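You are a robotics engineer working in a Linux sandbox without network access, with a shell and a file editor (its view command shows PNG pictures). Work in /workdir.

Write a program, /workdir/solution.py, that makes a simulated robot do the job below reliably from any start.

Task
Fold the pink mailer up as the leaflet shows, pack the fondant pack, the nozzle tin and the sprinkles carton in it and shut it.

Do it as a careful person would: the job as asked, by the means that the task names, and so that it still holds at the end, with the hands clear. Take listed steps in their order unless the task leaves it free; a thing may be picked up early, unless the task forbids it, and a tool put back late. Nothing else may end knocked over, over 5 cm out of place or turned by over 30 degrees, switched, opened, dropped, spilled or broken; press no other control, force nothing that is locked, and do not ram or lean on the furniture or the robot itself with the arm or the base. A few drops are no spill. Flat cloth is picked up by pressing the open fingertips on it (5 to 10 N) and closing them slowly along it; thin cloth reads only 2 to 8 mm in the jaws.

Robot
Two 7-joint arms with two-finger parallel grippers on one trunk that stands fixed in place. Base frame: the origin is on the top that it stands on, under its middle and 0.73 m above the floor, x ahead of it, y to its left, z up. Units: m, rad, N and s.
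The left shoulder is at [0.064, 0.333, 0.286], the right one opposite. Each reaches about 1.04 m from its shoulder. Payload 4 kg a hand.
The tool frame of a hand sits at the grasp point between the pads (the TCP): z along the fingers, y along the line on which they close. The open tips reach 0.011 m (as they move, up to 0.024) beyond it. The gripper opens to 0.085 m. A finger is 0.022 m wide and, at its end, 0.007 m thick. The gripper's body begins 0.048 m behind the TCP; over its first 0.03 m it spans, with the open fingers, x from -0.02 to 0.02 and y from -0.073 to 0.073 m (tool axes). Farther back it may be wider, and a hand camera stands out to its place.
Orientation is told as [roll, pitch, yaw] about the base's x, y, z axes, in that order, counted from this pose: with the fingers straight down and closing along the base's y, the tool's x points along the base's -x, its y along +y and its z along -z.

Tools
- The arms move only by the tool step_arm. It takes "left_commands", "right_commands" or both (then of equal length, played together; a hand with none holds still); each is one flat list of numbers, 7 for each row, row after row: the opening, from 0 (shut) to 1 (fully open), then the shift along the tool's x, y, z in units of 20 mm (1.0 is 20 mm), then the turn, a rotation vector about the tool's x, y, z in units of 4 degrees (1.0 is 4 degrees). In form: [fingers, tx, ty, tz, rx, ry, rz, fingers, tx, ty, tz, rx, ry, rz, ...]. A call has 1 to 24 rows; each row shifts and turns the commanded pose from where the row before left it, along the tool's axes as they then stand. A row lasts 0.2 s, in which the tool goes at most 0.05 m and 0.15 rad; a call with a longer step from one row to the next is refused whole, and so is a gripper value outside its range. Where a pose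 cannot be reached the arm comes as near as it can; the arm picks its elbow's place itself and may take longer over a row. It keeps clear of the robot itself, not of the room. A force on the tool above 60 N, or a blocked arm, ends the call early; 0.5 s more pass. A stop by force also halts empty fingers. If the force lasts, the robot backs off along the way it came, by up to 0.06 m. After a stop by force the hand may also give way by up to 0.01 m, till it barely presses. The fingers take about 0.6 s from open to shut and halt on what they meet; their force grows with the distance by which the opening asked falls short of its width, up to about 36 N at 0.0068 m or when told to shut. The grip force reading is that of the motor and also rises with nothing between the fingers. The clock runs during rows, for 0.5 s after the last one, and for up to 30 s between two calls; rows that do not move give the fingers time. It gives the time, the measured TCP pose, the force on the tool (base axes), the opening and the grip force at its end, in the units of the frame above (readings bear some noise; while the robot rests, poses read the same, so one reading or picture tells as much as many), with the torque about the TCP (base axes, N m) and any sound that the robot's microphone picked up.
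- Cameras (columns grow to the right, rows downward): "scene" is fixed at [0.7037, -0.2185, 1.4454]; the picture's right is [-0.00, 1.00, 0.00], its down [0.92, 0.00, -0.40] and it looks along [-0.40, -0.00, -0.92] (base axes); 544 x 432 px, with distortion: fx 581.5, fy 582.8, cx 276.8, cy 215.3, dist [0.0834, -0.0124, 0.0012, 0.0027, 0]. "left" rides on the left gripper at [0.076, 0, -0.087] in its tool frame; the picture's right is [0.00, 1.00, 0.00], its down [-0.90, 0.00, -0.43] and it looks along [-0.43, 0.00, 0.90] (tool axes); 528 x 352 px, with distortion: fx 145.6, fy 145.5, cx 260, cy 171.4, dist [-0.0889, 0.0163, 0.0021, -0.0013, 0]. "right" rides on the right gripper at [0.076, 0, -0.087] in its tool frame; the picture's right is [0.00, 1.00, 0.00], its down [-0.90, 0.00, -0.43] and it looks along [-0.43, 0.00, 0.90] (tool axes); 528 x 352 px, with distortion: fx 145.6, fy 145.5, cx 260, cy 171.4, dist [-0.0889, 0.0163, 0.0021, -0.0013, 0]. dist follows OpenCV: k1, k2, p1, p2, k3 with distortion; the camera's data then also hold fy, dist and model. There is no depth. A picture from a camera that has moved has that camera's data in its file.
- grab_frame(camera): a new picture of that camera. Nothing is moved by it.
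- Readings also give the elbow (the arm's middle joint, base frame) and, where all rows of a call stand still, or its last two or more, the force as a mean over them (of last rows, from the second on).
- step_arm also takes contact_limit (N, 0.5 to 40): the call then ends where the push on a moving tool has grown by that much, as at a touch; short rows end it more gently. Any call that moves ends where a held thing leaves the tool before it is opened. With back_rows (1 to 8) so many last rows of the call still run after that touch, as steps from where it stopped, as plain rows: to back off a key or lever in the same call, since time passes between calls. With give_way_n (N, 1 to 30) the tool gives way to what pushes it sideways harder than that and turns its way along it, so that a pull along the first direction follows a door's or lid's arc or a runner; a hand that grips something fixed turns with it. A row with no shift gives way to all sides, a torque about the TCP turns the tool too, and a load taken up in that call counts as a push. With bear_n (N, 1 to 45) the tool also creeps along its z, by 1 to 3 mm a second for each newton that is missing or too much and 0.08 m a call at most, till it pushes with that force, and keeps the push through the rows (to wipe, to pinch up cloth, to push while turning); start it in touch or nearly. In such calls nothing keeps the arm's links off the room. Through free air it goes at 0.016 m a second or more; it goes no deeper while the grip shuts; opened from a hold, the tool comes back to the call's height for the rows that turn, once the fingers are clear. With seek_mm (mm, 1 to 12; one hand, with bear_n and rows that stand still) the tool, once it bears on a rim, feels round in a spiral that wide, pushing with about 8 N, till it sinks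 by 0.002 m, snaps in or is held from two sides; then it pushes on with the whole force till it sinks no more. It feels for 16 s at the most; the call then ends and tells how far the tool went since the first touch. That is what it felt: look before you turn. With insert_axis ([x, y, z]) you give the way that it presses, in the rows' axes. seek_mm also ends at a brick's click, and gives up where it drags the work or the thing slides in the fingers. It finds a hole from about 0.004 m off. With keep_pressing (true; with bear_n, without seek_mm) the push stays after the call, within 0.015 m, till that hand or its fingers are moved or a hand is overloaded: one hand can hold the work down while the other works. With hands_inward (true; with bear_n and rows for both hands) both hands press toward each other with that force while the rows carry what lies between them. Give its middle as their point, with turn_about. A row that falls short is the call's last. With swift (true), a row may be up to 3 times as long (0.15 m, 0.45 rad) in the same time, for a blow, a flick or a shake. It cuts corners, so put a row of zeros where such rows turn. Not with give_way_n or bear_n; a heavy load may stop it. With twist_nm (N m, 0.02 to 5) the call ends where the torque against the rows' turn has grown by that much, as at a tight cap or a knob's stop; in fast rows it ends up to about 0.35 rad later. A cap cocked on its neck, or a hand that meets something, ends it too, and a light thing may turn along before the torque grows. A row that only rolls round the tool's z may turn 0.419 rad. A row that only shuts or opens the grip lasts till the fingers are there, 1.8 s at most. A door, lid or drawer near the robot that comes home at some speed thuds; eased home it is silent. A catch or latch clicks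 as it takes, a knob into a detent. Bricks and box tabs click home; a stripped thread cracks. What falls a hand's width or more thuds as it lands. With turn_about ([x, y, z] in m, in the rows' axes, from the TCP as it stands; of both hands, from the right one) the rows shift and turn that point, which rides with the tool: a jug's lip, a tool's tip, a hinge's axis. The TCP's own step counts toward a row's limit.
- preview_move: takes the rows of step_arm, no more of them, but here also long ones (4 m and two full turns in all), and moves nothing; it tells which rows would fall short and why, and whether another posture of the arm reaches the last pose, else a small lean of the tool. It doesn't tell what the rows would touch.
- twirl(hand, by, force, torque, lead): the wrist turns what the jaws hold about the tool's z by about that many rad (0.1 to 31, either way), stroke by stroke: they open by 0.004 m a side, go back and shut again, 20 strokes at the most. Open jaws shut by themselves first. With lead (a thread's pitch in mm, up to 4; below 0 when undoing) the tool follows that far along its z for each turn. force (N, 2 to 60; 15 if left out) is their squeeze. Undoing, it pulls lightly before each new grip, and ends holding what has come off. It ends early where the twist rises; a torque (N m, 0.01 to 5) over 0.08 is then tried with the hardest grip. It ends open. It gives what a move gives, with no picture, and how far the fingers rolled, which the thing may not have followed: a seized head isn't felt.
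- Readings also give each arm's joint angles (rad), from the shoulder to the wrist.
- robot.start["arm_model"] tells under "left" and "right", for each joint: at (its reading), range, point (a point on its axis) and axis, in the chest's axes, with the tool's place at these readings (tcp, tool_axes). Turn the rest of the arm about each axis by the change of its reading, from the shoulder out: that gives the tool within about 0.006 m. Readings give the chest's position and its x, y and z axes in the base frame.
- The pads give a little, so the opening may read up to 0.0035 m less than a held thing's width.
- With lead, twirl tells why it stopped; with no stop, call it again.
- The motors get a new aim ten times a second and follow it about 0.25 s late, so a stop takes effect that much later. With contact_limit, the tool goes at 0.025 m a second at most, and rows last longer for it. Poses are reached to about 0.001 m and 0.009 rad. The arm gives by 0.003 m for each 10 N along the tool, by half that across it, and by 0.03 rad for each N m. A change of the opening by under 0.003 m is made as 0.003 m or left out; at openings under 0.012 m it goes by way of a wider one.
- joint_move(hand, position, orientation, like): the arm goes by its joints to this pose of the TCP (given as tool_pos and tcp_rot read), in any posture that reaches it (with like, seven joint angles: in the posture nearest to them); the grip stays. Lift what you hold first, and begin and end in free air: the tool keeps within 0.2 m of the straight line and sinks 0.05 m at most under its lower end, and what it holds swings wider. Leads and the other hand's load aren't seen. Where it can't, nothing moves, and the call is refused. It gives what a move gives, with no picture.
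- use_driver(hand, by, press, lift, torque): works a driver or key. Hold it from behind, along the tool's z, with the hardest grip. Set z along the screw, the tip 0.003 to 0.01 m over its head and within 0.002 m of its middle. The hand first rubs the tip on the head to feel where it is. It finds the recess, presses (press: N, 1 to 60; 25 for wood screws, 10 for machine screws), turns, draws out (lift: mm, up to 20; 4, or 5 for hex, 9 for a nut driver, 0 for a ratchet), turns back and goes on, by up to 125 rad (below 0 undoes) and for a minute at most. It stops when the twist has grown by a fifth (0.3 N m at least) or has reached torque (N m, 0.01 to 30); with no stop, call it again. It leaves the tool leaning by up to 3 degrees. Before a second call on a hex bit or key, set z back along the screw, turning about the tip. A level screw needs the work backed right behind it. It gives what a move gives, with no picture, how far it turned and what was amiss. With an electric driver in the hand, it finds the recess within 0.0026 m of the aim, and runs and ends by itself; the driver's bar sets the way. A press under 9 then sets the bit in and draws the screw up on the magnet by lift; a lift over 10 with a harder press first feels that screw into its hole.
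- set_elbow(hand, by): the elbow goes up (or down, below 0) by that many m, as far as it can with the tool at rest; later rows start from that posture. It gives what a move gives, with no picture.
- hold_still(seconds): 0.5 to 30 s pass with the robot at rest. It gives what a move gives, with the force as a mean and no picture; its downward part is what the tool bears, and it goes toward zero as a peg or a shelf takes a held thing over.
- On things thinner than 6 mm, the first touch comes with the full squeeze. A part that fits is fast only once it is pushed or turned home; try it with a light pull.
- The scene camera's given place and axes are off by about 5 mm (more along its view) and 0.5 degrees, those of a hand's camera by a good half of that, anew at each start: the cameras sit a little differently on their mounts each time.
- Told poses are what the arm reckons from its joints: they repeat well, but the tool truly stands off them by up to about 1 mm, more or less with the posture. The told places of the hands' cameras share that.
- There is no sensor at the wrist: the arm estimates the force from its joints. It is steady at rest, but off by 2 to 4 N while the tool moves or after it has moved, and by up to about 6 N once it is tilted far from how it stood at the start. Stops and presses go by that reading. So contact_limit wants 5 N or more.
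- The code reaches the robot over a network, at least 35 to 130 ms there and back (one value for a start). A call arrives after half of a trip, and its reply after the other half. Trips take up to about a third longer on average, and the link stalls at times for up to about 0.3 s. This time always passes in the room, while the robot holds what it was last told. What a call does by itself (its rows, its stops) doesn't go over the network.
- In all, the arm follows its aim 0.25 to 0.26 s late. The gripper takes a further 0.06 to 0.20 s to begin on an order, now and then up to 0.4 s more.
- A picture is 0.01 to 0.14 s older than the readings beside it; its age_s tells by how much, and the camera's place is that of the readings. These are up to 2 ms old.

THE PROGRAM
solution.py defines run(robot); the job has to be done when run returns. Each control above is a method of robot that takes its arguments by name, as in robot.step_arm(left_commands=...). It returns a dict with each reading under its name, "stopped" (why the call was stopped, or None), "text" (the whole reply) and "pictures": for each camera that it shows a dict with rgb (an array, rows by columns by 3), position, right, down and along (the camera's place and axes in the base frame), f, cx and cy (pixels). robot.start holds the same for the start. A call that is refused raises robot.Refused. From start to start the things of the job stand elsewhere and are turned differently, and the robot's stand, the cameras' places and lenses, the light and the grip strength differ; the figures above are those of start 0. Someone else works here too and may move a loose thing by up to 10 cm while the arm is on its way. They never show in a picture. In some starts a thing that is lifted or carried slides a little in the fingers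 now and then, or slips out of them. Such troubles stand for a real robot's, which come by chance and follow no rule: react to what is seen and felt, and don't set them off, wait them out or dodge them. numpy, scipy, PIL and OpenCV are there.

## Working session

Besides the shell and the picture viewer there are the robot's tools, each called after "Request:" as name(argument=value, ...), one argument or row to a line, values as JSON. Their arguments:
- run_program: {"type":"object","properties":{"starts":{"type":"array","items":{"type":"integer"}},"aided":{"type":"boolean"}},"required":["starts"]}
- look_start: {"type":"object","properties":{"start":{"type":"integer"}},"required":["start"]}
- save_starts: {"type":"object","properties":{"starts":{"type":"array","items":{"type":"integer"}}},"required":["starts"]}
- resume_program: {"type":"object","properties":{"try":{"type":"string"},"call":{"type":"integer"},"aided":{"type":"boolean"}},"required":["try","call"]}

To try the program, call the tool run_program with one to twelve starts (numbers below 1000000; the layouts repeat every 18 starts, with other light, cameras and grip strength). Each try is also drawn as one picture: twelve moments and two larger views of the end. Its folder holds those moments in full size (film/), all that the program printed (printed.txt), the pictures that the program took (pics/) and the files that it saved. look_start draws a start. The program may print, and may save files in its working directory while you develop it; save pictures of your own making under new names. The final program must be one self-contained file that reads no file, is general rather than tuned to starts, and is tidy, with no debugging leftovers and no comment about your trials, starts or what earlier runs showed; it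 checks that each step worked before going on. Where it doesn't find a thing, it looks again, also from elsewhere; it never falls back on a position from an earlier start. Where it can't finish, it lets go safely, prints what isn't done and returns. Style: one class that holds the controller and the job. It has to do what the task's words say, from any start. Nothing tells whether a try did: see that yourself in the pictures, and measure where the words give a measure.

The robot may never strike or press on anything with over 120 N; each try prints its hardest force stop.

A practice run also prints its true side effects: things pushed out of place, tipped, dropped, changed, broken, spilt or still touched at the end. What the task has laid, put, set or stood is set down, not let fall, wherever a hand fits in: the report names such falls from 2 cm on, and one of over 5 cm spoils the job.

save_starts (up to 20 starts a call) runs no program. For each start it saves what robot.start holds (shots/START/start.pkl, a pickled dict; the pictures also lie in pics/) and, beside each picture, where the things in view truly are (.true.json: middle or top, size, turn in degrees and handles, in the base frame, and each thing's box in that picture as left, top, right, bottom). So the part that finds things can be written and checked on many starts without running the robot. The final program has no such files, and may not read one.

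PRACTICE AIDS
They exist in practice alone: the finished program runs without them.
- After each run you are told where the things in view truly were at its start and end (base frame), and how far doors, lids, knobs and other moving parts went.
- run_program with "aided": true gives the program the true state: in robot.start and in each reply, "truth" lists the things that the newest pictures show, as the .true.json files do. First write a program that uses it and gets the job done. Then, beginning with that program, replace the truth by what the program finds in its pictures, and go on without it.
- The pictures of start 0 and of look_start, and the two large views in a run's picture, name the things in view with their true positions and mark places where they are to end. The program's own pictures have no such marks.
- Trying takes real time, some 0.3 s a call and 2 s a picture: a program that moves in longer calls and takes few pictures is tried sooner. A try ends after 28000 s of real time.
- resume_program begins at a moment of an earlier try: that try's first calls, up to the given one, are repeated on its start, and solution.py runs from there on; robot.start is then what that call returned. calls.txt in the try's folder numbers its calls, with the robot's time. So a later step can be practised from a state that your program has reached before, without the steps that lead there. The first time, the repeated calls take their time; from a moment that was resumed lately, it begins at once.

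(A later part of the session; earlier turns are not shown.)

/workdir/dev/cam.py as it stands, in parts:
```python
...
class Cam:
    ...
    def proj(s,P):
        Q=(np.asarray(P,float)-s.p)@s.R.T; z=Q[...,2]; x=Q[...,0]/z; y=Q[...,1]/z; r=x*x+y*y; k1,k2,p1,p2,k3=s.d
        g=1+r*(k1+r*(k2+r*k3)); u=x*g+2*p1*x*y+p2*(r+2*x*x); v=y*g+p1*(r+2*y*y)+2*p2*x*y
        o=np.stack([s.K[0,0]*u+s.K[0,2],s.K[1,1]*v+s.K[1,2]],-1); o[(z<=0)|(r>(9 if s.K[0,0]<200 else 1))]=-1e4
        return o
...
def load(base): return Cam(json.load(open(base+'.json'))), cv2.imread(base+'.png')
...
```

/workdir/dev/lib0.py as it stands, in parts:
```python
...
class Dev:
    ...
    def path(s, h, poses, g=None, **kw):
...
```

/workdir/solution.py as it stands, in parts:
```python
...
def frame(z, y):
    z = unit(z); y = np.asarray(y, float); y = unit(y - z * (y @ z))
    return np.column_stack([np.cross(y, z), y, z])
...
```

```bash
cd /workdir; cat > dev/lib.py <<'EOF'
import time
import numpy as np
from scipy.spatial.transform import Rotation as Rot
np.set_printoptions(precision=3, suppress=True, linewidth=200)
R0 = np.diag([-1., 1., -1.])
HANDS = ('left', 'right')
SIDE = {'left': 1, 'right': -1}
OTHER = {'left': 'right', 'right': 'left'}
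rad = np.radians
def unit(v):
    v = np.asarray(v, float); return v / np.linalg.norm(v)
def tf(p=(0, 0, 0), R=np.eye(3)):
    T = np.eye(4); T[:3, :3] = R; T[:3, 3] = p; return T
def turn(axis, deg, about=(0, 0, 0)):
    R = Rot.from_rotvec(unit(axis) * rad(deg)).as_matrix(); a = np.asarray(about, float)
    return tf(a - R @ a, R)
def tip_z(gap): return .024 - .057 + np.sqrt(.057 ** 2 - (gap / 2 - .0057) ** 2)
def aim(point, cam, lean=(0, 0), gap=0., x=0., y=0.):
    """point in mm; cam = direction of the camera in degrees; lean = degrees toward the frame's x and y; gap, x, y in mm."""
    z = -unit([np.tan(rad(lean[0])), np.tan(rad(lean[1])), 1])
    ey = unit(np.cross(z, [np.cos(rad(cam)), np.sin(rad(cam)), 0]))
    R = np.column_stack([np.cross(ey, z), ey, z])
    return tf(np.array(point) / 1000 - R @ [x / 1000, y / 1000, tip_z(gap / 1000)], R)
class Dev:
    def __init__(s, robot):
        s.r = robot; s.last = {}; s.T = {}; s.fresh = set(); s.take(robot.start)
        s.cmd = {h: s.pose(h) for h in HANDS}
        s.gap = {h: min(85., s.last[h + '_opening'] * 1000) for h in HANDS}
        s.B = np.eye(4)
    def take(s, rep):
        s.last.update(rep); tr = rep.get('truth')
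        if tr:
            s.fresh = {t['name'] for t in tr}
            for t in tr: s.T[t['name']] = t
        return rep
    def pose(s, h): return tf(s.last[h + '_tool_pos'], Rot.from_euler('xyz', s.last[h + '_tcp_rot']).as_matrix() @ R0)
    def force(s, h): return s.B[:3, :3].T @ s.last[h + '_ft_force']
    def here(s, h): return np.linalg.inv(s.B) @ s.cmd[h]
    def play(s, v=200, w=37, world=False, **kw):
        """left/right: list of poses or (pose, gap) in the box frame. v mm/s, w deg/s."""
        ways = {h: kw.pop(h) for h in HANDS if h in kw}
        ways = {h: (k if isinstance(k, list) else [k]) for h, k in ways.items()}
        rows = {h: [] for h in ways}; at = {h: s.cmd[h] for h in ways}; marks = {h: [] for h in ways}
        for i in range(max(map(len, ways.values()))):
            goal = {}; n = 1
            for h, k in ways.items():
                g = k[i] if i < len(k) else None
                if isinstance(g, tuple): g, s.gap[h] = g
                goal[h] = at[h] if g is None else g if world else s.B @ g
                D = np.linalg.inv(at[h]) @ goal[h]
                n = max(n, int(np.ceil(max(np.linalg.norm(D[:3, 3]) * 5000 / v, np.degrees(Rot.from_matrix(D[:3, :3]).magnitude()) * 5 / w) - 1e-6)))
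            for h in ways:
                d = (goal[h][:3, 3] - at[h][:3, 3]) / n; rv = Rot.from_matrix(at[h][:3, :3].T @ goal[h][:3, :3]).as_rotvec() / n
                for j in range(n):
                    rows[h].append([s.gap[h] / 85, *(at[h][:3, :3].T @ d / .02), *(rv / rad(4))])
                    at[h] = tf(at[h][:3, 3] + d, at[h][:3, :3] @ Rot.from_rotvec(rv).as_matrix()); marks[h].append(at[h])
        N = len(next(iter(rows.values())))
        for i in range(0, N, 24):
            rep = s.take(s.r.step_arm(**{h + '_commands': [float(x) for r in rows[h][i:i + 24] for x in r] for h in rows}, **kw))
            ex = extra(rep)
            if ex: print('   ~', ex)
            if rep['stopped']:
                print('STOP', rep['stopped'])
                for h in HANDS: s.cmd[h] = s.pose(h)
                return False
            for h in ways: s.cmd[h] = marks[h][min(N, i + 24) - 1]
        return True
    def jump(s, h, T, cam=None):
        p, R = T[:3, 3], T[:3, :3]; k = -SIDE[h]
        wr = p - .309 * R[:, 2]; az = np.arctan2(wr[1] + k * .33, wr[0] - .06)
        q7 = (np.arctan2(R[1, 0], R[0, 0]) - az + np.pi) % (2 * np.pi) - np.pi
        like = [k * az, .3, 0, 1.7, 0, 1.1, k * q7]
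        rep = s.take(s.r.joint_move(hand=h, position=[float(x) for x in p], orientation=[float(x) for x in Rot.from_matrix(R @ R0).as_euler('xyz')], like=[float(x) for x in like]))
        s.cmd[h] = T
        if rep['stopped']: print('STOP', rep['stopped']); s.cmd[h] = s.pose(h)
    def wait(s, t): s.take(s.r.hold_still(seconds=t))
    def snap(s, cam): return s.take(s.r.grab_frame(camera=cam))['pictures'][cam]
    def shift(s, h, d): return tf(np.array(d) / 1000) @ s.here(h)
    def press(s, h, n):
        for i in range(5):
            f = s.force(h)[2]
            if f > n - 5: break
            s.play(**{h: s.shift(h, (0, 0, -min(3, (n - f) / 5)))})
    def locate(s, cam='scene'):
        if cam: s.snap(cam)
        m = s.T['pink mailer']; a = rad(m['yaw'])
        for n, k, o in (('front wall', -1, 0), ('back wall', 1, 0), ('left outer wall', 1, -1), ('right outer wall', -1, -1)):
            if 'pink mailer ' + n in s.fresh:
                x = k * np.array(s.T['pink mailer ' + n]['axis']); a = np.arctan2(x[1], x[0]) + o * np.pi / 2; break
        s.B = tf([*m['centre'][:2], 0]) @ turn([0, 0, 1], np.degrees(a))
        print('  box', m['centre'], round(np.degrees(a), 1), 'tilt', m.get('tilt'), 'fresh' if 'pink mailer' in s.fresh else 'OLD')
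    def st(s, tag=''):
        o = []
        for h in HANDS:
            e = (np.linalg.inv(s.B) @ s.pose(h))[:3, 3] - s.here(h)[:3, 3]
            o.append(f"{h[0]} err{np.round(e*1000,1)} F{np.round(s.force(h),0)} o{s.last[h+'_opening']*1000:.1f}")
        print(f"{tag} t{s.last['time']:.0f}", *o)
    def ang(s, tag='', *cams):
        A = {}
        for cam in cams or ['scene']:
            s.snap(cam); A.update({''.join(w[0] for w in n[12:].split()) if n[12:] != 'lid' else 'lid': s.T[n]['now'] for n in sorted(s.fresh) if 'now' in s.T[n]})
        m = s.T['pink mailer']
        print('  >>', tag, m['centre'], m['yaw'], m.get('tilt'), ' '.join(f'{k}={v:g}' for k, v in A.items()))
def extra(rep):
    return [l for l in rep['text'].split('\n') if not l.startswith(('left_', 'right_', 'chest', 'time', 'left joints', 'right joints', 'stops so far'))]
def polar(h, r, a, off=0.):
    """(outward distance, height) of a point r along a flap that is folded by a degrees, off mm outside its middle plane."""
    a = rad(a); return h + r * np.cos(a) + off * np.sin(a), 1.5 + r * np.sin(a) - off * np.cos(a)
EOF
cat > dev/e10.py <<'EOF'
def run(robot):
    d = Dev(robot); d.locate(None)
    d.jump('left', d.B @ aim((150, -20, 200), -90)); d.jump('right', d.B @ aim((-120, -120, 200), -90))
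    d.locate()
    hold = lambda z: aim((50, 0, z), -90, (25, 0), x=0, y=0)
    lift = lambda v, z: aim((-30, v, z), -90, (0, 3), x=-11)
    lift = lambda v, z: aim((-30, v, z), 180, (0, 3), y=7)
    print(lift(0, 0))
    d.play(left=[(hold(50), 0), hold(10)], right=[(lift(-120, 50), 0), lift(-120, 8)])
    d.play(left=hold(0), right=lift(-120, -2), v=25); d.st('down'); d.press('left', 28); d.st('hold')
    def arc(a, e):
        v, z = polar(56.5, 57.5 - e, a); return lift(-v, z - 3.5)
    d.play(right=arc(0, 9), v=25); d.st('push')
    d.play(right=[arc(a, 9) for a in (4, 8, 12)]); d.st('12')
    d.play(right=[arc(a, 8) for a in range(16, 41, 6)]); d.st('40'); d.ang('40', 'right')
    def push(a):
        v, z = polar(56.5, 45, a, 1.5); return lift(-v, z)
    d.play(right=[push(a) for a in range(40, 121, 10)]); d.st('120'); d.ang('120', 'right')
    d.play(right=[push(a) for a in (130, 140, 150)]); d.st('150'); d.ang('150', 'right'); d.wait(6)
    d.play(right=[push(a) for a in range(140, 60, -15)]); d.ang('rest', 'right')
    d.play(left=[d.shift('left', (0, 0, 60)), aim((200, -20, 200), -90)], right=[d.shift('right', (0, 0, 60)), (aim((-30, -56.5, 80), 180, gap=40), 40)])
    d.play(right=aim((-30, -56.5, 30), 180, gap=40)); d.play(right=(None, 0)); d.st('pinch'); d.ang('pinched')
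    P = d.here('right')
    d.play(right=tf((0, 0, .05)) @ turn([1, 0, 0], 10, (0, -.0565, 0)) @ P, v=50); d.st('up'); d.ang('up', 'scene', 'left')
    d.play(right=P, v=50); d.st('down'); d.ang('down')
EOF
cat dev/lib.py dev/e10.py > solution.py; python3 -c "
import solution as S
print(S.aim((0,0,0),180,(0,3),y=7))"
```

```text
[[-1.     0.    -0.    -0.   ]
 [ 0.     0.999 -0.052 -0.006]
 [-0.    -0.052 -0.999  0.024]
 [ 0.     0.     0.     1.   ]]
```

```bash
cd /workdir; sed -i 's/180, (0, 3), y=7/180, (0, -3), y=7/' dev/e10.py; cat dev/lib.py dev/e10.py > solution.py
```

```text
(no output)
```

Request:
run_program(
  starts=[8],
  aided=true,
)

```text
start 8: the program ran to its end; ended at 53 s after 27 calls; force stops 0; side effects: none; picture: runs/015_start8/film.png
truly, at the start (base frame, m): pink mailer middle [0.166, -0.06, 0.002], turned 81.0 degrees; fondant pack middle [0.187, -0.383, 0.012], turned 0.0 degrees; pink mailer inside top [0.162, -0.059, 0.003], turned 81.0 degrees; nozzle tin middle [0.157, 0.322, 0.011], turned 93.0 degrees; sprinkles carton middle [0.091, 0.226, 0.013], turned 119.0 degrees; pink mailer right front ear middle [0.269, 0.049, 0.002], turned to -0.0 degrees (shut 90.0, open 0.0); pink mailer left front ear middle [0.228, -0.197, 0.002], turned to -0.0 degrees (shut 90.0, open 0.0); pink mailer right inner wall middle [0.198, 0.134, 0.002], turned to 0.0 degrees (shut 90.0, open 0.0); pink mailer right wall top middle [0.193, 0.103, 0.002], turned to 0.0 degrees (shut 90.0, open 0.0); pink mailer front wall middle [0.25, -0.074, 0.002], turned to 0.0 degrees (shut 90.0, open 0.0); pink mailer right outer wall middle [0.188, 0.071, 0.002], turned to -0.0 degrees (shut 90.0, open 0.0); pink mailer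 left outer wall middle [0.144, -0.191, 0.002], turned to -0.0 degrees (shut 90.0, open 0.0); pink mailer left wall top middle [0.139, -0.222, 0.002], turned to 0.0 degrees (shut 90.0, open 0.0); pink mailer left inner wall middle [0.134, -0.254, 0.002], turned to 0.0 degrees (shut 90.0, open 0.0); pink mailer right back ear middle [0.103, 0.077, 0.002], turned to 0.0 degrees (shut 90.0, open 0.0)
truly, at the end (base frame, m): pink mailer middle [0.163, -0.059, 0.002], turned 79.0 degrees; fondant pack middle [0.187, -0.383, 0.012], turned 0.0 degrees; pink mailer inside top [0.159, -0.058, 0.003], turned 79.0 degrees; nozzle tin middle [0.157, 0.322, 0.011], turned 93.0 degrees; sprinkles carton middle [0.091, 0.226, 0.013], turned 119.0 degrees; pink mailer front wall middle [0.247, -0.075, 0.002], turned to 0.0 degrees (shut 90.0, open 0.0); pink mailer left front ear middle [0.223, -0.197, 0.002], turned to 0.0 degrees (shut 90.0, open 0.0); pink mailer left outer wall middle [0.139, -0.189, 0.002], turned to 0.0 degrees (shut 90.0, open 0.0); pink mailer back wall middle [0.079, -0.043, 0.002], turned to 0.0 degrees (shut 90.0, open 0.0); pink mailer left wall top middle [0.133, -0.221, 0.002], turned to -0.0 degrees (shut 90.0, open 0.0); pink mailer right front ear middle [0.269, 0.048, 0.002], turned to 0.0 degrees (shut 90.0, open 0.0); pink mailer right outer wall middle [0.188, 0.071, 0.002], turned to 0.1 degrees (shut 90.0, open 0.0); pink mailer left back ear middle [0.057, -0.166, 0.002], turned to 0.0 degrees (shut 90.0, open 0.0); pink mailer left inner wall middle [0.127, -0.253, 0.002], turned to -0.0 degrees (shut 90.0, open 0.0); pink mailer right wall top middle [0.194, 0.103, 0.002], turned to -0.0 degrees (shut 90.0, open 0.0); pink mailer right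 back ear middle [0.103, 0.079, 0.002], turned to 0.0 degrees (shut 90.0, open 0.0)
truly, parts that move: pink mailer right front ear turns from 90 (shut) to 0 (open) degrees: -0 at the start, -0 to -0 on the way, 0 at the end; pink mailer left front ear turns from 90 (shut) to 0 (open) degrees: -0 at the start, -0 to -0 on the way, 0 at the end; pink mailer right inner wall turns from 90 (shut) to 0 (open) degrees: 0 at the start, 0 to 0 on the way, -0 at the end; pink mailer right wall top turns from 90 (shut) to 0 (open) degrees: 0 at the start, 0 to 0 on the way, -0 at the end; pink mailer front wall turns from 90 (shut) to 0 (open) degrees: 0 at the start, 0 to 0 on the way, 0 at the end; pink mailer right outer wall turns from 90 (shut) to 0 (open) degrees: -0 at the start, -0 to 0.1 on the way, 0.1 at the end; pink mailer left outer wall turns from 90 (shut) to 0 (open) degrees: -0 at the start, -0 to -0 on the way, 0 at the end; pink mailer left wall top turns from 90 (shut) to 0 (open) degrees: 0 at the start, 0 to 0 on the way, -0 at the end
  box [0.166, -0.06, 0.002] 80.8 tilt 0 fresh
  box [0.166, -0.06, 0.002] 80.8 tilt 0 fresh
[[-1.     0.    -0.    -0.03 ]
 [ 0.     0.999  0.052 -0.008]
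 [ 0.     0.052 -0.999  0.023]
 [ 0.     0.     0.     1.   ]]
down t25 l err[ 0.5 -0.5  3.6] F[ 0. -0. 13.] o0.0 r err[-0.1  0.1  2.8] F[-1.  1. 10.] o0.0
hold t27 l err[ 0.6 -0.5  7.9] F[ 2.  1. 25.] o0.0 r err[-0.1  0.1  2.8] F[-1.  1.  9.] o0.0
push t28 l err[ 0.6 -0.5  7.9] F[ 2.  1. 25.] o0.0 r err[ 0.8 -6.5  2.8] F[ -3. -13.   6.] o0.0
12 t29 l err[1.  0.3 8. ] F[ 3.  2. 25.] o0.0 r err[-0.1 -0.4  0.1] F[ 0. -0.  1.] o0.0
40 t31 l err[1.  0.3 8. ] F[ 3.  2. 25.] o0.0 r err[ 0.3  0.1 -0. ] F[ 0.  0. -0.] o0.0
  >> 40 [0.163, -0.059, 0.002] 79.0 0 bw=0 fw=0 lfe=0 low=0 lwt=-0 rbe=0 rfe=0 riw=-0 rlw=0 row=0.1 rwt=-0
120 t34 l err[1.  0.3 8. ] F[ 3.  2. 25.] o0.0 r err[ 0.3 -0.5 -0.2] F[-1. -0.  0.] o0.0
  >> 120 [0.163, -0.059, 0.002] 79.0 0 bw=0 fw=0 lbe=0 lfe=0 low=0 lwt=-0 rbe=0 rfe=0 riw=-0 row=0.1 rwt=-0
150 t35 l err[1.  0.3 8. ] F[ 2.  2. 25.] o0.0 r err[ 0.   0.1 -0.4] F[-1. -0.  1.] o0.0
  >> 150 [0.163, -0.059, 0.002] 79.0 0 bw=0 fw=0 lbe=0 lfe=0 low=0 lwt=-0 rbe=0 rfe=0 riw=-0 row=0.1 rwt=-0
  >> rest [0.163, -0.059, 0.002] 79.0 0 bw=0 fw=0 lfe=0 low=0 lwt=-0 rbe=0 rfe=0 riw=-0 rlw=0 row=0.1 rwt=-0
pinch t48 l err[0.4 0.  0.6] F[-1. -0. -0.] o0.0 r err[-0.4  0.  -0.6] F[-1. -0. -0.] o0.0
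  >> pinched [0.163, -0.059, 0.002] 79.0 0 bw=0 fw=0 lbe=0 lfe=0 liw=-0 low=0 lwt=-0 rbe=0 rfe=0 riw=-0 row=0.1 rwt=-0
up t50 l err[ 0.3 -0.   0.6] F[-1. -0. -1.] o0.0 r err[0.5 0.1 0.3] F[-1. -0.  0.] o0.0
  >> up [0.163, -0.059, 0.002] 79.0 0 bw=0 fw=0 lbe=0 lfe=0 liw=-0 low=0 lwt=-0 rbe=0 rfe=0 riw=-0 row=0.1 rwt=-0
down t53 l err[0.4 0.  0.5] F[-1. -0. -1.] o0.0 r err[-0.  -0.2 -0.5] F[-1. -0. -0.] o0.0
  >> down [0.163, -0.059, 0.002] 79.0 0 bw=0 fw=0 lbe=0 lfe=0 liw=-0 low=0 lwt=-0 rbe=0 rfe=0 row=0.1 rwt=-0
```

```bash
cd /workdir; head -8 runs/015_start8/calls.txt; cat > dev/e11.py <<'EOF'
def run(robot):
    d = Dev(robot); d.locate('right')
    hold = lambda z: aim((-30, 35, z), 0, (10, 12))
    d.play(left=[(aim((100, 20, 150), 0), 0), hold(30), hold(8)], right=[(aim((-30, -125, 100), 180), 0)])
    d.play(left=hold(-3), v=25); d.press('left', 30); d.st('hold')
    for gap, tilt, e, dz, v in [(0, -3, 9, 2, 100), (0, 0, 9, 2, 100), (0, 3, 9, 2, 100), (0, 1, 5, 2, 100), (0, 1, 13, 2, 100), (0, 1, 9, 5, 100), (0, 1, 9, 2, 10), (0, 8, 9, 2, 100), (0, -12, 9, 2, 100),
                                (85, -3, 11, 3, 100), (85, 0, 11, 3, 100), (85, 3, 11, 3, 100), (85, -12, 11, 3, 100)]:
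        lift = lambda v, z: aim((-30, v, z), 180, (0, tilt), gap=gap, y=gap / 2 + 7)
        def arc(a):
            v, z = polar(56.5, 57.5 - e, a); return lift(-v, 57.5 * np.sin(rad(a)))
        low = -dz + max(0, -np.sin(rad(tilt))) * (14 if gap == 0 else 7)
        if gap and tilt < 0: low = -dz
        d.play(right=[(lift(-120, 30), gap), lift(-120, 6)]); d.play(right=[lift(-120, low), lift(-114 + e, low)], v=30)
        f = d.force('right')
        d.play(right=[arc(0), arc(4), arc(8)], v=v); f2 = d.force('right')
        d.snap('right'); a = d.T['pink mailer front wall']['now']
        d.play(right=[lift(-120, 8), lift(-120, 30)]); d.locate('right')
        print('>>>', gap, tilt, e, dz, v, 'F', f.round(), f2.round(), 'angle', a, 'rest', d.T['pink mailer front wall']['now'])
EOF
cat dev/lib.py dev/e11.py > solution.py
```

```text
1 10.6 s joint_move
2 20.4 s joint_move
3 20.5 s grab_frame
4 24.2 s step_arm
5 25.2 s step_arm
6 26.1 s step_arm
7 26.9 s step_arm
8 28.2 s step_arm
```

Request:
resume_program(
  try="015_start8",
  call=2,
  aided=true,
)

```text
start 8: the program ran to its end; ended at 100 s after 83 calls; force stops 0; side effects: kit box is still touched; picture: runs/016_start8/film.png
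truly, at the start (base frame, m): pink mailer middle [0.166, -0.06, 0.002], turned 81.0 degrees; fondant pack middle [0.187, -0.383, 0.012], turned 0.0 degrees; pink mailer inside top [0.162, -0.059, 0.003], turned 81.0 degrees; nozzle tin middle [0.157, 0.322, 0.011], turned 93.0 degrees; sprinkles carton middle [0.091, 0.226, 0.013], turned 119.0 degrees; pink mailer right front ear middle [0.269, 0.049, 0.002], turned to -0.0 degrees (shut 90.0, open 0.0); pink mailer left front ear middle [0.228, -0.197, 0.002], turned to -0.0 degrees (shut 90.0, open 0.0); pink mailer right inner wall middle [0.198, 0.134, 0.002], turned to 0.0 degrees (shut 90.0, open 0.0); pink mailer right wall top middle [0.193, 0.103, 0.002], turned to 0.0 degrees (shut 90.0, open 0.0); pink mailer front wall middle [0.25, -0.074, 0.002], turned to 0.0 degrees (shut 90.0, open 0.0); pink mailer right outer wall middle [0.188, 0.071, 0.002], turned to -0.0 degrees (shut 90.0, open 0.0); pink mailer left outer wall middle [0.144, -0.191, 0.002], turned to -0.0 degrees (shut 90.0, open 0.0); pink mailer left wall top middle [0.139, -0.222, 0.002], turned to 0.0 degrees (shut 90.0, open 0.0); pink mailer left inner wall middle [0.134, -0.254, 0.002], turned to 0.0 degrees (shut 90.0, open 0.0); pink mailer right back ear middle [0.103, 0.077, 0.002], turned to 0.0 degrees (shut 90.0, open 0.0)
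truly, at the end (base frame, m): pink mailer middle [0.157, -0.06, 0.002], turned 81.0 degrees; fondant pack middle [0.187, -0.383, 0.012], turned 0.0 degrees; pink mailer inside top [0.153, -0.059, 0.003], turned 81.0 degrees; nozzle tin middle [0.157, 0.322, 0.011], turned 93.0 degrees; sprinkles carton middle [0.091, 0.226, 0.013], turned 119.0 degrees; pink mailer back wall middle [0.072, -0.047, 0.002], turned to 0.0 degrees (shut 90.0, open 0.0); pink mailer front wall middle [0.241, -0.073, 0.002], turned to 1.1 degrees (shut 90.0, open 0.0); pink mailer left back ear middle [0.054, -0.17, 0.002], turned to 0.0 degrees (shut 90.0, open 0.0); pink mailer left outer wall middle [0.136, -0.191, 0.002], turned to 0.2 degrees (shut 90.0, open 0.0); pink mailer left front ear middle [0.221, -0.196, 0.002], turned to 0.0 degrees (shut 90.0, open 0.0); pink mailer lid middle [-0.011, -0.034, 0.002], turned to 0.0 degrees (shut 90.0, open 0.0); pink mailer left wall top middle [0.132, -0.223, 0.002], turned to -0.0 degrees (shut 90.0, open 0.0); pink mailer right back ear middle [0.092, 0.076, 0.002], turned to 0.0 degrees (shut 90.0, open 0.0); pink mailer left lid wing middle [-0.029, -0.146, 0.002], turned to 0.0 degrees (shut 90.0, open 0.0); pink mailer right outer wall middle [0.177, 0.071, 0.002], turned to 0.0 degrees (shut 90.0, open 0.0); pink mailer left inner wall middle [0.127, -0.254, 0.002], turned to -0.0 degrees (shut 90.0, open 0.0)
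truly, parts that move: pink mailer right front ear turns from 90 (shut) to 0 (open) degrees: -0 at the start, -0 to -0 on the way, 0 at the end; pink mailer left front ear turns from 90 (shut) to 0 (open) degrees: -0 at the start, -0 to -0 on the way, 0 at the end; pink mailer right inner wall turns from 90 (shut) to 0 (open) degrees: 0 at the start, 0 to 0 on the way, 0 at the end; pink mailer right wall top turns from 90 (shut) to 0 (open) degrees: 0 at the start, 0 to 0 on the way, 0 at the end; pink mailer front wall turns from 90 (shut) to 0 (open) degrees: 0 at the start, 0 to 8.7 on the way, 1.1 at the end; pink mailer right outer wall turns from 90 (shut) to 0 (open) degrees: -0 at the start, -0 to 0.1 on the way, 0 at the end; pink mailer left outer wall turns from 90 (shut) to 0 (open) degrees: -0 at the start, -0 to 0.4 on the way, 0.2 at the end; pink mailer left wall top turns from 90 (shut) to 0 (open) degrees: 0 at the start, 0 to 0 on the way, -0 at the end
  box [0.166, -0.06, 0.002] 80.8 tilt 0 fresh
hold t28 l err[-0.8  0.1 10.4] F[ 5.  0. 27.] o0.0 r err[0.1 0.  0.3] F[-1.  1. -1.] o0.0
  box [0.164, -0.06, 0.002] 80.8 tilt 0 fresh
>>> 0 -3 9 2 100 F [ -3. -13.   4.] [ -2. -12.  -1.] angle 7.7 rest 0.3
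  box [0.163, -0.06, 0.002] 80.8 tilt 0 fresh
>>> 0 0 9 2 100 F [ -4. -16.   3.] [ -3. -13.  -1.] angle 8.2 rest 0.2
  box [0.163, -0.06, 0.002] 80.8 tilt 0 fresh
>>> 0 3 9 2 100 F [ -2. -16.   4.] [ -3. -15.  -1.] angle 8.3 rest 0.1
  box [0.163, -0.06, 0.002] 80.8 tilt 0 fresh
>>> 0 1 5 2 100 F [-2. -8.  4.] [-2. -8. -2.] angle 7.7 rest 0.2
  box [0.16, -0.06, 0.002] 81.4 tilt 0 fresh
>>> 0 1 13 2 100 F [ -4. -17.   2.] [ -3. -16.  -1.] angle 8.7 rest 0.1
  box [0.161, -0.06, 0.002] 81.4 tilt 0 fresh
>>> 0 1 9 5 100 F [ -5. -16.  12.] [ -2. -14.  -2.] angle 8.6 rest 0.2
  box [0.161, -0.06, 0.002] 81.4 tilt 0 fresh
>>> 0 1 9 2 10 F [ -5. -13.   4.] [ -2. -12.  -2.] angle 8.0 rest 0.2
  box [0.161, -0.06, 0.002] 81.4 tilt 0 fresh
>>> 0 8 9 2 100 F [ -5. -15.   4.] [ -1. -15.  -2.] angle 8.4 rest 0.1
  box [0.161, -0.06, 0.002] 81.4 tilt 0 fresh
>>> 0 -12 9 2 100 F [-1. -5.  7.] [-1. -1.  0.] angle -0.0 rest -0.0
   ~ ['stopped in row 1 (right hand): the held thing left the tool; the commanded pose is now the measured one']
STOP stopped in row 1 (right hand): the held thing left the tool; the commanded pose is now the measured one
  box [0.161, -0.06, 0.002] 81.4 tilt 0 fresh
>>> 85 -3 11 3 100 F [ -5. -23.   1.] [ -3. -27. -24.] angle -0.0 rest -0.0
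  box [0.161, -0.06, 0.002] 81.4 tilt 0 fresh
>>> 85 0 11 3 100 F [ -5. -23.   1.] [-1. -0. -0.] angle -0.0 rest -0.0
  box [0.156, -0.06, 0.002] 81.4 tilt 0 fresh
>>> 85 3 11 3 100 F [-1. -3.  1.] [-1. -2. -1.] angle 2.9 rest 1.1
  box [0.157, -0.06, 0.002] 81.4 tilt 0 fresh
>>> 85 -12 11 3 100 F [-11. -22.  35.] [ -7. -20.  20.] angle 1.1 rest 1.1
```

```bash
cd /workdir; python3 - <<'EOF'
s=open('dev/lib.py').read()
s=s.replace("    def wait(s, t)","""    def grip(s, **gaps):
        for h, g in gaps.items(): s.gap[h] = g
        rep = s.take(s.r.step_arm(**{h + '_commands': [g / 85, 0, 0, 0, 0, 0, 0] for h, g in gaps.items()}))
        if extra(rep): print('   ~', extra(rep))
    def wait(s, t)""")
open('dev/lib.py','w').write(s)
EOF
cat > dev/e12.py <<'EOF'
def run(robot):
    d = Dev(robot); d.locate('right')
    hold = lambda z: aim((-30, 10, z), 0, (15, 15))
    lift = lambda v, z: aim((-30, v, z), 180, (0, 2), y=7)
    d.play(left=[(aim((100, 20, 150), 0), 0), hold(30), hold(8)], right=[(aim((-30, -125, 100), 180), 0), lift(-120, 30), lift(-120, 8)])
    d.play(left=hold(-2), right=lift(-120, -2), v=25); d.press('left', 28); d.st('hold')
    def arc(a, e=7):
        v, z = polar(56.5, 57.5 - e, a); return lift(-v, 57.5 * np.sin(rad(a)) - a * .1)
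    d.play(right=lift(-107, -2), v=30); d.st('push')
    d.play(right=[arc(a) for a in (0, 4, 8, 14, 20, 26, 32, 38, 44)]); d.st('44'); d.ang('44', 'right')
    def push(a):
        v, z = polar(56.5, 45, a, 1.5); return lift(-v, z)
    d.play(right=[lift(-103, 30)] + [push(a) for a in (55, 65, 75, 85, 95)]); d.st('95'); d.ang('95', 'right'); d.wait(3)
    d.play(right=[push(a) for a in (80, 65)] + [lift(-108, 40), lift(-108, 80)]); d.ang('rest', 'right')
    d.play(left=[d.shift('left', (0, 0, 60)), aim((250, -20, 200), 0)]); d.grip(right=50)
    A = 50; F = turn([-1, 0, 0], A - 90, (0, -.0565, .0015))
    P = aim((-30, -56.5, 30), 180)
    d.play(right=[F @ tf((0, 0, .05)) @ P, F @ P]); d.grip(right=0); d.st('pinch'); d.ang('pinched', 'right')
    d.play(right=[turn([-1, 0, 0], a - 90, (0, -.0565, .0015)) @ P for a in (60, 70, 80, 90)]); d.st('90'); d.ang('90', 'right')
    d.play(right=tf((0, 0, .04)) @ turn([1, 0, 0], 12, (0, -.0565, 0)) @ P, v=50); d.st('up'); d.ang('up', 'scene', 'left')
    d.play(right=P, v=50); d.st('down'); d.ang('down')
EOF
cat dev/lib.py dev/e12.py > solution.py
```

```text
(no output)
```

Request:
resume_program(
  try="015_start8",
  call=2,
  aided=true,
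)

```text
start 8: the program ran to its end; ended at 51 s after 24 calls; force stops 1, the hardest at 60 N; side effects: none; picture: runs/017_start8/film.png
truly, at the start (base frame, m): pink mailer middle [0.166, -0.06, 0.002], turned 81.0 degrees; fondant pack middle [0.187, -0.383, 0.012], turned 0.0 degrees; pink mailer inside top [0.162, -0.059, 0.003], turned 81.0 degrees; nozzle tin middle [0.157, 0.322, 0.011], turned 93.0 degrees; sprinkles carton middle [0.091, 0.226, 0.013], turned 119.0 degrees; pink mailer right front ear middle [0.269, 0.049, 0.002], turned to -0.0 degrees (shut 90.0, open 0.0); pink mailer left front ear middle [0.228, -0.197, 0.002], turned to -0.0 degrees (shut 90.0, open 0.0); pink mailer right inner wall middle [0.198, 0.134, 0.002], turned to 0.0 degrees (shut 90.0, open 0.0); pink mailer right wall top middle [0.193, 0.103, 0.002], turned to 0.0 degrees (shut 90.0, open 0.0); pink mailer front wall middle [0.25, -0.074, 0.002], turned to 0.0 degrees (shut 90.0, open 0.0); pink mailer right outer wall middle [0.188, 0.071, 0.002], turned to -0.0 degrees (shut 90.0, open 0.0); pink mailer left outer wall middle [0.144, -0.191, 0.002], turned to -0.0 degrees (shut 90.0, open 0.0); pink mailer left wall top middle [0.139, -0.222, 0.002], turned to 0.0 degrees (shut 90.0, open 0.0); pink mailer left inner wall middle [0.134, -0.254, 0.002], turned to 0.0 degrees (shut 90.0, open 0.0); pink mailer right back ear middle [0.103, 0.077, 0.002], turned to 0.0 degrees (shut 90.0, open 0.0)
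truly, at the end (base frame, m): pink mailer middle [0.16, -0.06, 0.002], turned 80.0 degrees; fondant pack middle [0.187, -0.383, 0.012], turned 0.0 degrees; pink mailer inside top [0.156, -0.059, 0.003], turned 80.0 degrees; nozzle tin middle [0.157, 0.322, 0.011], turned 93.0 degrees; sprinkles carton middle [0.091, 0.226, 0.013], turned 119.0 degrees; pink mailer front wall middle [0.244, -0.074, 0.007], turned to 11.8 degrees (shut 90.0, open 0.0); pink mailer left front ear middle [0.222, -0.197, 0.007], turned to 0.0 degrees (shut 90.0, open 0.0); pink mailer left outer wall middle [0.138, -0.19, 0.002], turned to 0.5 degrees (shut 90.0, open 0.0); pink mailer left wall top middle [0.132, -0.222, 0.002], turned to -0.0 degrees (shut 90.0, open 0.0); pink mailer back wall middle [0.076, -0.045, 0.002], turned to -0.5 degrees (shut 90.0, open 0.0); pink mailer right front ear middle [0.264, 0.049, 0.007], turned to 0.0 degrees (shut 90.0, open 0.0); pink mailer right outer wall middle [0.183, 0.071, 0.002], turned to 0.0 degrees (shut 90.0, open 0.0); pink mailer left back ear middle [0.056, -0.168, 0.002], turned to 0.0 degrees (shut 90.0, open 0.0); pink mailer left inner wall middle [0.127, -0.253, 0.003], turned to -0.0 degrees (shut 90.0, open 0.0); pink mailer right wall top middle [0.188, 0.103, 0.002], turned to -0.0 degrees (shut 90.0, open 0.0); pink mailer right back ear middle [0.098, 0.078, 0.002], turned to 0.0 degrees (shut 90.0, open 0.0)
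truly, parts that move: pink mailer right front ear turns from 90 (shut) to 0 (open) degrees: -0 at the start, -0 to -0 on the way, 0 at the end; pink mailer left front ear turns from 90 (shut) to 0 (open) degrees: -0 at the start, -0 to -0 on the way, 0 at the end; pink mailer right inner wall turns from 90 (shut) to 0 (open) degrees: 0 at the start, 0 to 0 on the way, -0 at the end; pink mailer right wall top turns from 90 (shut) to 0 (open) degrees: 0 at the start, 0 to 0 on the way, -0 at the end; pink mailer front wall turns from 90 (shut) to 0 (open) degrees: 0 at the start, 0 to 39.7 on the way, 11.8 at the end; pink mailer right outer wall turns from 90 (shut) to 0 (open) degrees: -0 at the start, -0 to -0 on the way, 0 at the end; pink mailer left outer wall turns from 90 (shut) to 0 (open) degrees: -0 at the start, -0 to 0.6 on the way, 0.5 at the end; pink mailer left wall top turns from 90 (shut) to 0 (open) degrees: 0 at the start, 0 to 0 on the way, -0 at the end
  box [0.166, -0.06, 0.002] 80.8 tilt 0 fresh
hold t27 l err[-0.9 -0.3  8.7] F[ 5.  0. 25.] o0.0 r err[0.1 0.7 2. ] F[-2. -0.  7.] o0.0
push t28 l err[-0.9 -0.3  8.7] F[ 5.  0. 25.] o0.0 r err[ 0.6 -4.9  2.2] F[ -4. -12.   4.] o0.0
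44 t31 l err[-1.4  0.6  8.7] F[ 4.  2. 25.] o0.0 r err[ 0.2 -4.4  1.4] F[ -2. -11.   2.] o0.0
  >> 44 [0.165, -0.06, 0.002] 81.0 0 bw=0.1 fw=39.7 lbe=0 lfe=0 liw=-0 low=0.2 lwt=-0 lid=-0 rbe=0 rfe=0 row=0
   ~ ['stopped in row 4 (left hand): the force on the tool passed its limit at 60 N (the readings are from after the stop); the commanded pose is now the measured one']
STOP stopped in row 4 (left hand): the force on the tool passed its limit at 60 N (the readings are from after the stop); the commanded pose is now the measured one
95 t32 l err[0. 0. 0.] F[-1.  0.  5.] o0.0 r err[0. 0. 0.] F[-1.  0.  1.] o0.0
  >> 95 [0.163, -0.06, 0.002] 80.0 0 bw=0 fw=14.8 lbe=0 lfe=0 liw=-0 low=0.6 lwt=-0 lid=-0 rbe=0 rfe=0 row=0
  >> rest [0.163, -0.06, 0.002] 80.0 0 bw=0 fw=14.8 lbe=0 lfe=0 liw=-0 low=0.6 lwt=-0 lid=-0 rbe=0 rfe=0 row=0
pinch t45 l err[ 0.7  1.  -0.9] F[-2. -0.  0.] o0.0 r err[-0.6  0.5  0.2] F[ 1. -0. -0.] o0.0
  >> pinched [0.16, -0.06, 0.002] 80.0 0 bw=-0.5 fw=11.8 lbe=0 lfe=0 liw=-0 low=0.5 lwt=-0 rfe=0 riw=-0 row=0 rwt=-0
90 t47 l err[ 0.7  1.  -1. ] F[-2. -0.  0.] o0.0 r err[-0.3 -0.6  0.3] F[-1.  1. -1.] o0.0
  >> 90 [0.16, -0.06, 0.002] 80.0 0 bw=-0.5 fw=11.8 lbe=0 lfe=0 liw=-0 low=0.5 lwt=-0 rbe=0 rfe=0 row=0 rwt=-0
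up t49 l err[ 0.7  1.  -0.9] F[-2. -0.  0.] o0.0 r err[-0.4  0.4  0.4] F[-0. -0.  1.] o0.0
  >> up [0.16, -0.06, 0.002] 80.0 0 bw=-0.5 fw=11.8 lbe=0 lfe=0 liw=-0 low=0.5 lwt=-0 rfe=0 riw=-0 row=0 rwt=-0
down t51 l err[ 0.7  1.  -1. ] F[-2. -0.  0.] o0.0 r err[-0.3  0.1  0.1] F[-2. -1.  1.] o0.0
  >> down [0.16, -0.06, 0.002] 80.0 0 bw=-0.5 fw=11.8 lbe=0 lfe=0 liw=-0 low=0.5 lwt=-0 rbe=0 rfe=0 row=0 rwt=-0
```

```bash
cd /workdir; cat > /tmp/a.py <<'EOF'
import sys; sys.path.insert(0,'/workdir/dev')
from cam import *
import json
T=[]
for n in ('003','006'):
    c,im=load(f'/workdir/runs/014_start6/pics/{n}_right')
    a=np.radians(-82.2); ctr=np.array([.184,.091,.003])
    V,U=np.meshgrid(np.arange(.29,-.13,-.0005),np.arange(-.24,.24,.0005),indexing='ij')
    P=ctr+U[...,None]*[np.cos(a),np.sin(a),0]+V[...,None]*[-np.sin(a),np.cos(a),0]
    m=c.proj(P).astype(np.float32); o=cv2.remap(im,m[...,0],m[...,1],cv2.INTER_CUBIC)
    for v in range(-100,300,50): o[int((290-v)*2),::6]=(255,0,0); cv2.putText(o,str(v),(0,int((290-v)*2)),0,.4,(255,0,0))
    for u in range(-200,250,50): o[::6,int((u+240)*2)]=(255,0,0); cv2.putText(o,str(u),(int((u+240)*2),835),0,.4,(255,0,0))
    T.append(o)
cv2.imwrite('/workdir/v/m.png',np.hstack(T))
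for t in json.load(open('/workdir/shots/6/pics/000_scene.true.json'))['things']:
    if 'ear' in t['name'] or 'wing' in t['name'] or 'tuck' in t['name'] or 'inner' in t['name']: print(t)
EOF
python3 /tmp/a.py
```

```text
{'name': 'pink mailer right lid wing', 'centre': [0.368, 0.001, 0.002], 'handles': [[0.382, -0.017, 0.002]], 'moves': 'turns', 'axis': [-0.99, -0.13, 0.0], 'pivot': [0.362, 0.022, 0.002], 'now': 0.0, 'shut_open': [90.0, 0.0], 'box': [339, 174, 363, 214]}
{'name': 'pink mailer right back ear', 'centre': [0.284, -0.022, 0.002], 'handles': [[0.283, -0.042, 0.002]], 'moves': 'turns', 'axis': [-0.99, -0.13, 0.0], 'pivot': [0.283, 0.003, 0.002], 'now': 0.0, 'shut_open': [90.0, 0.0], 'box': [342, 215, 365, 240]}
{'name': 'pink mailer tuck flap', 'centre': [0.431, 0.124, 0.002], 'handles': [[0.449, 0.127, 0.002]], 'moves': 'turns', 'axis': [0.13, -0.99, 0.0], 'pivot': [0.406, 0.121, 0.002], 'now': -0.0, 'shut_open': [90.0, 0.0], 'box': [269, 146, 342, 171]}
{'name': 'pink mailer right inner wall', 'centre': [0.21, -0.104, 0.002], 'handles': [[0.213, -0.125, 0.002]], 'moves': 'turns', 'axis': [-0.99, -0.13, 0.0], 'pivot': [0.206, -0.076, 0.002], 'now': 0.0, 'shut_open': [90.0, 0.0], 'box': [369, 243, 398, 291]}
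{'name': 'pink mailer left lid wing', 'centre': [0.337, 0.226, 0.002], 'handles': [[0.346, 0.247, 0.002]], 'moves': 'turns', 'axis': [0.99, 0.13, 0.0], 'pivot': [0.338, 0.204, 0.002], 'now': 0.0, 'shut_open': [90.0, 0.0], 'box': [244, 166, 266, 206]}
{'name': 'pink mailer left back ear', 'centre': [0.25, 0.226, 0.002], 'handles': [[0.244, 0.245, 0.002]], 'moves': 'turns', 'axis': [0.99, 0.13, 0.0], 'pivot': [0.256, 0.201, 0.002], 'now': 0.0, 'shut_open': [90.0, 0.0], 'box': [234, 206, 258, 228]}
```

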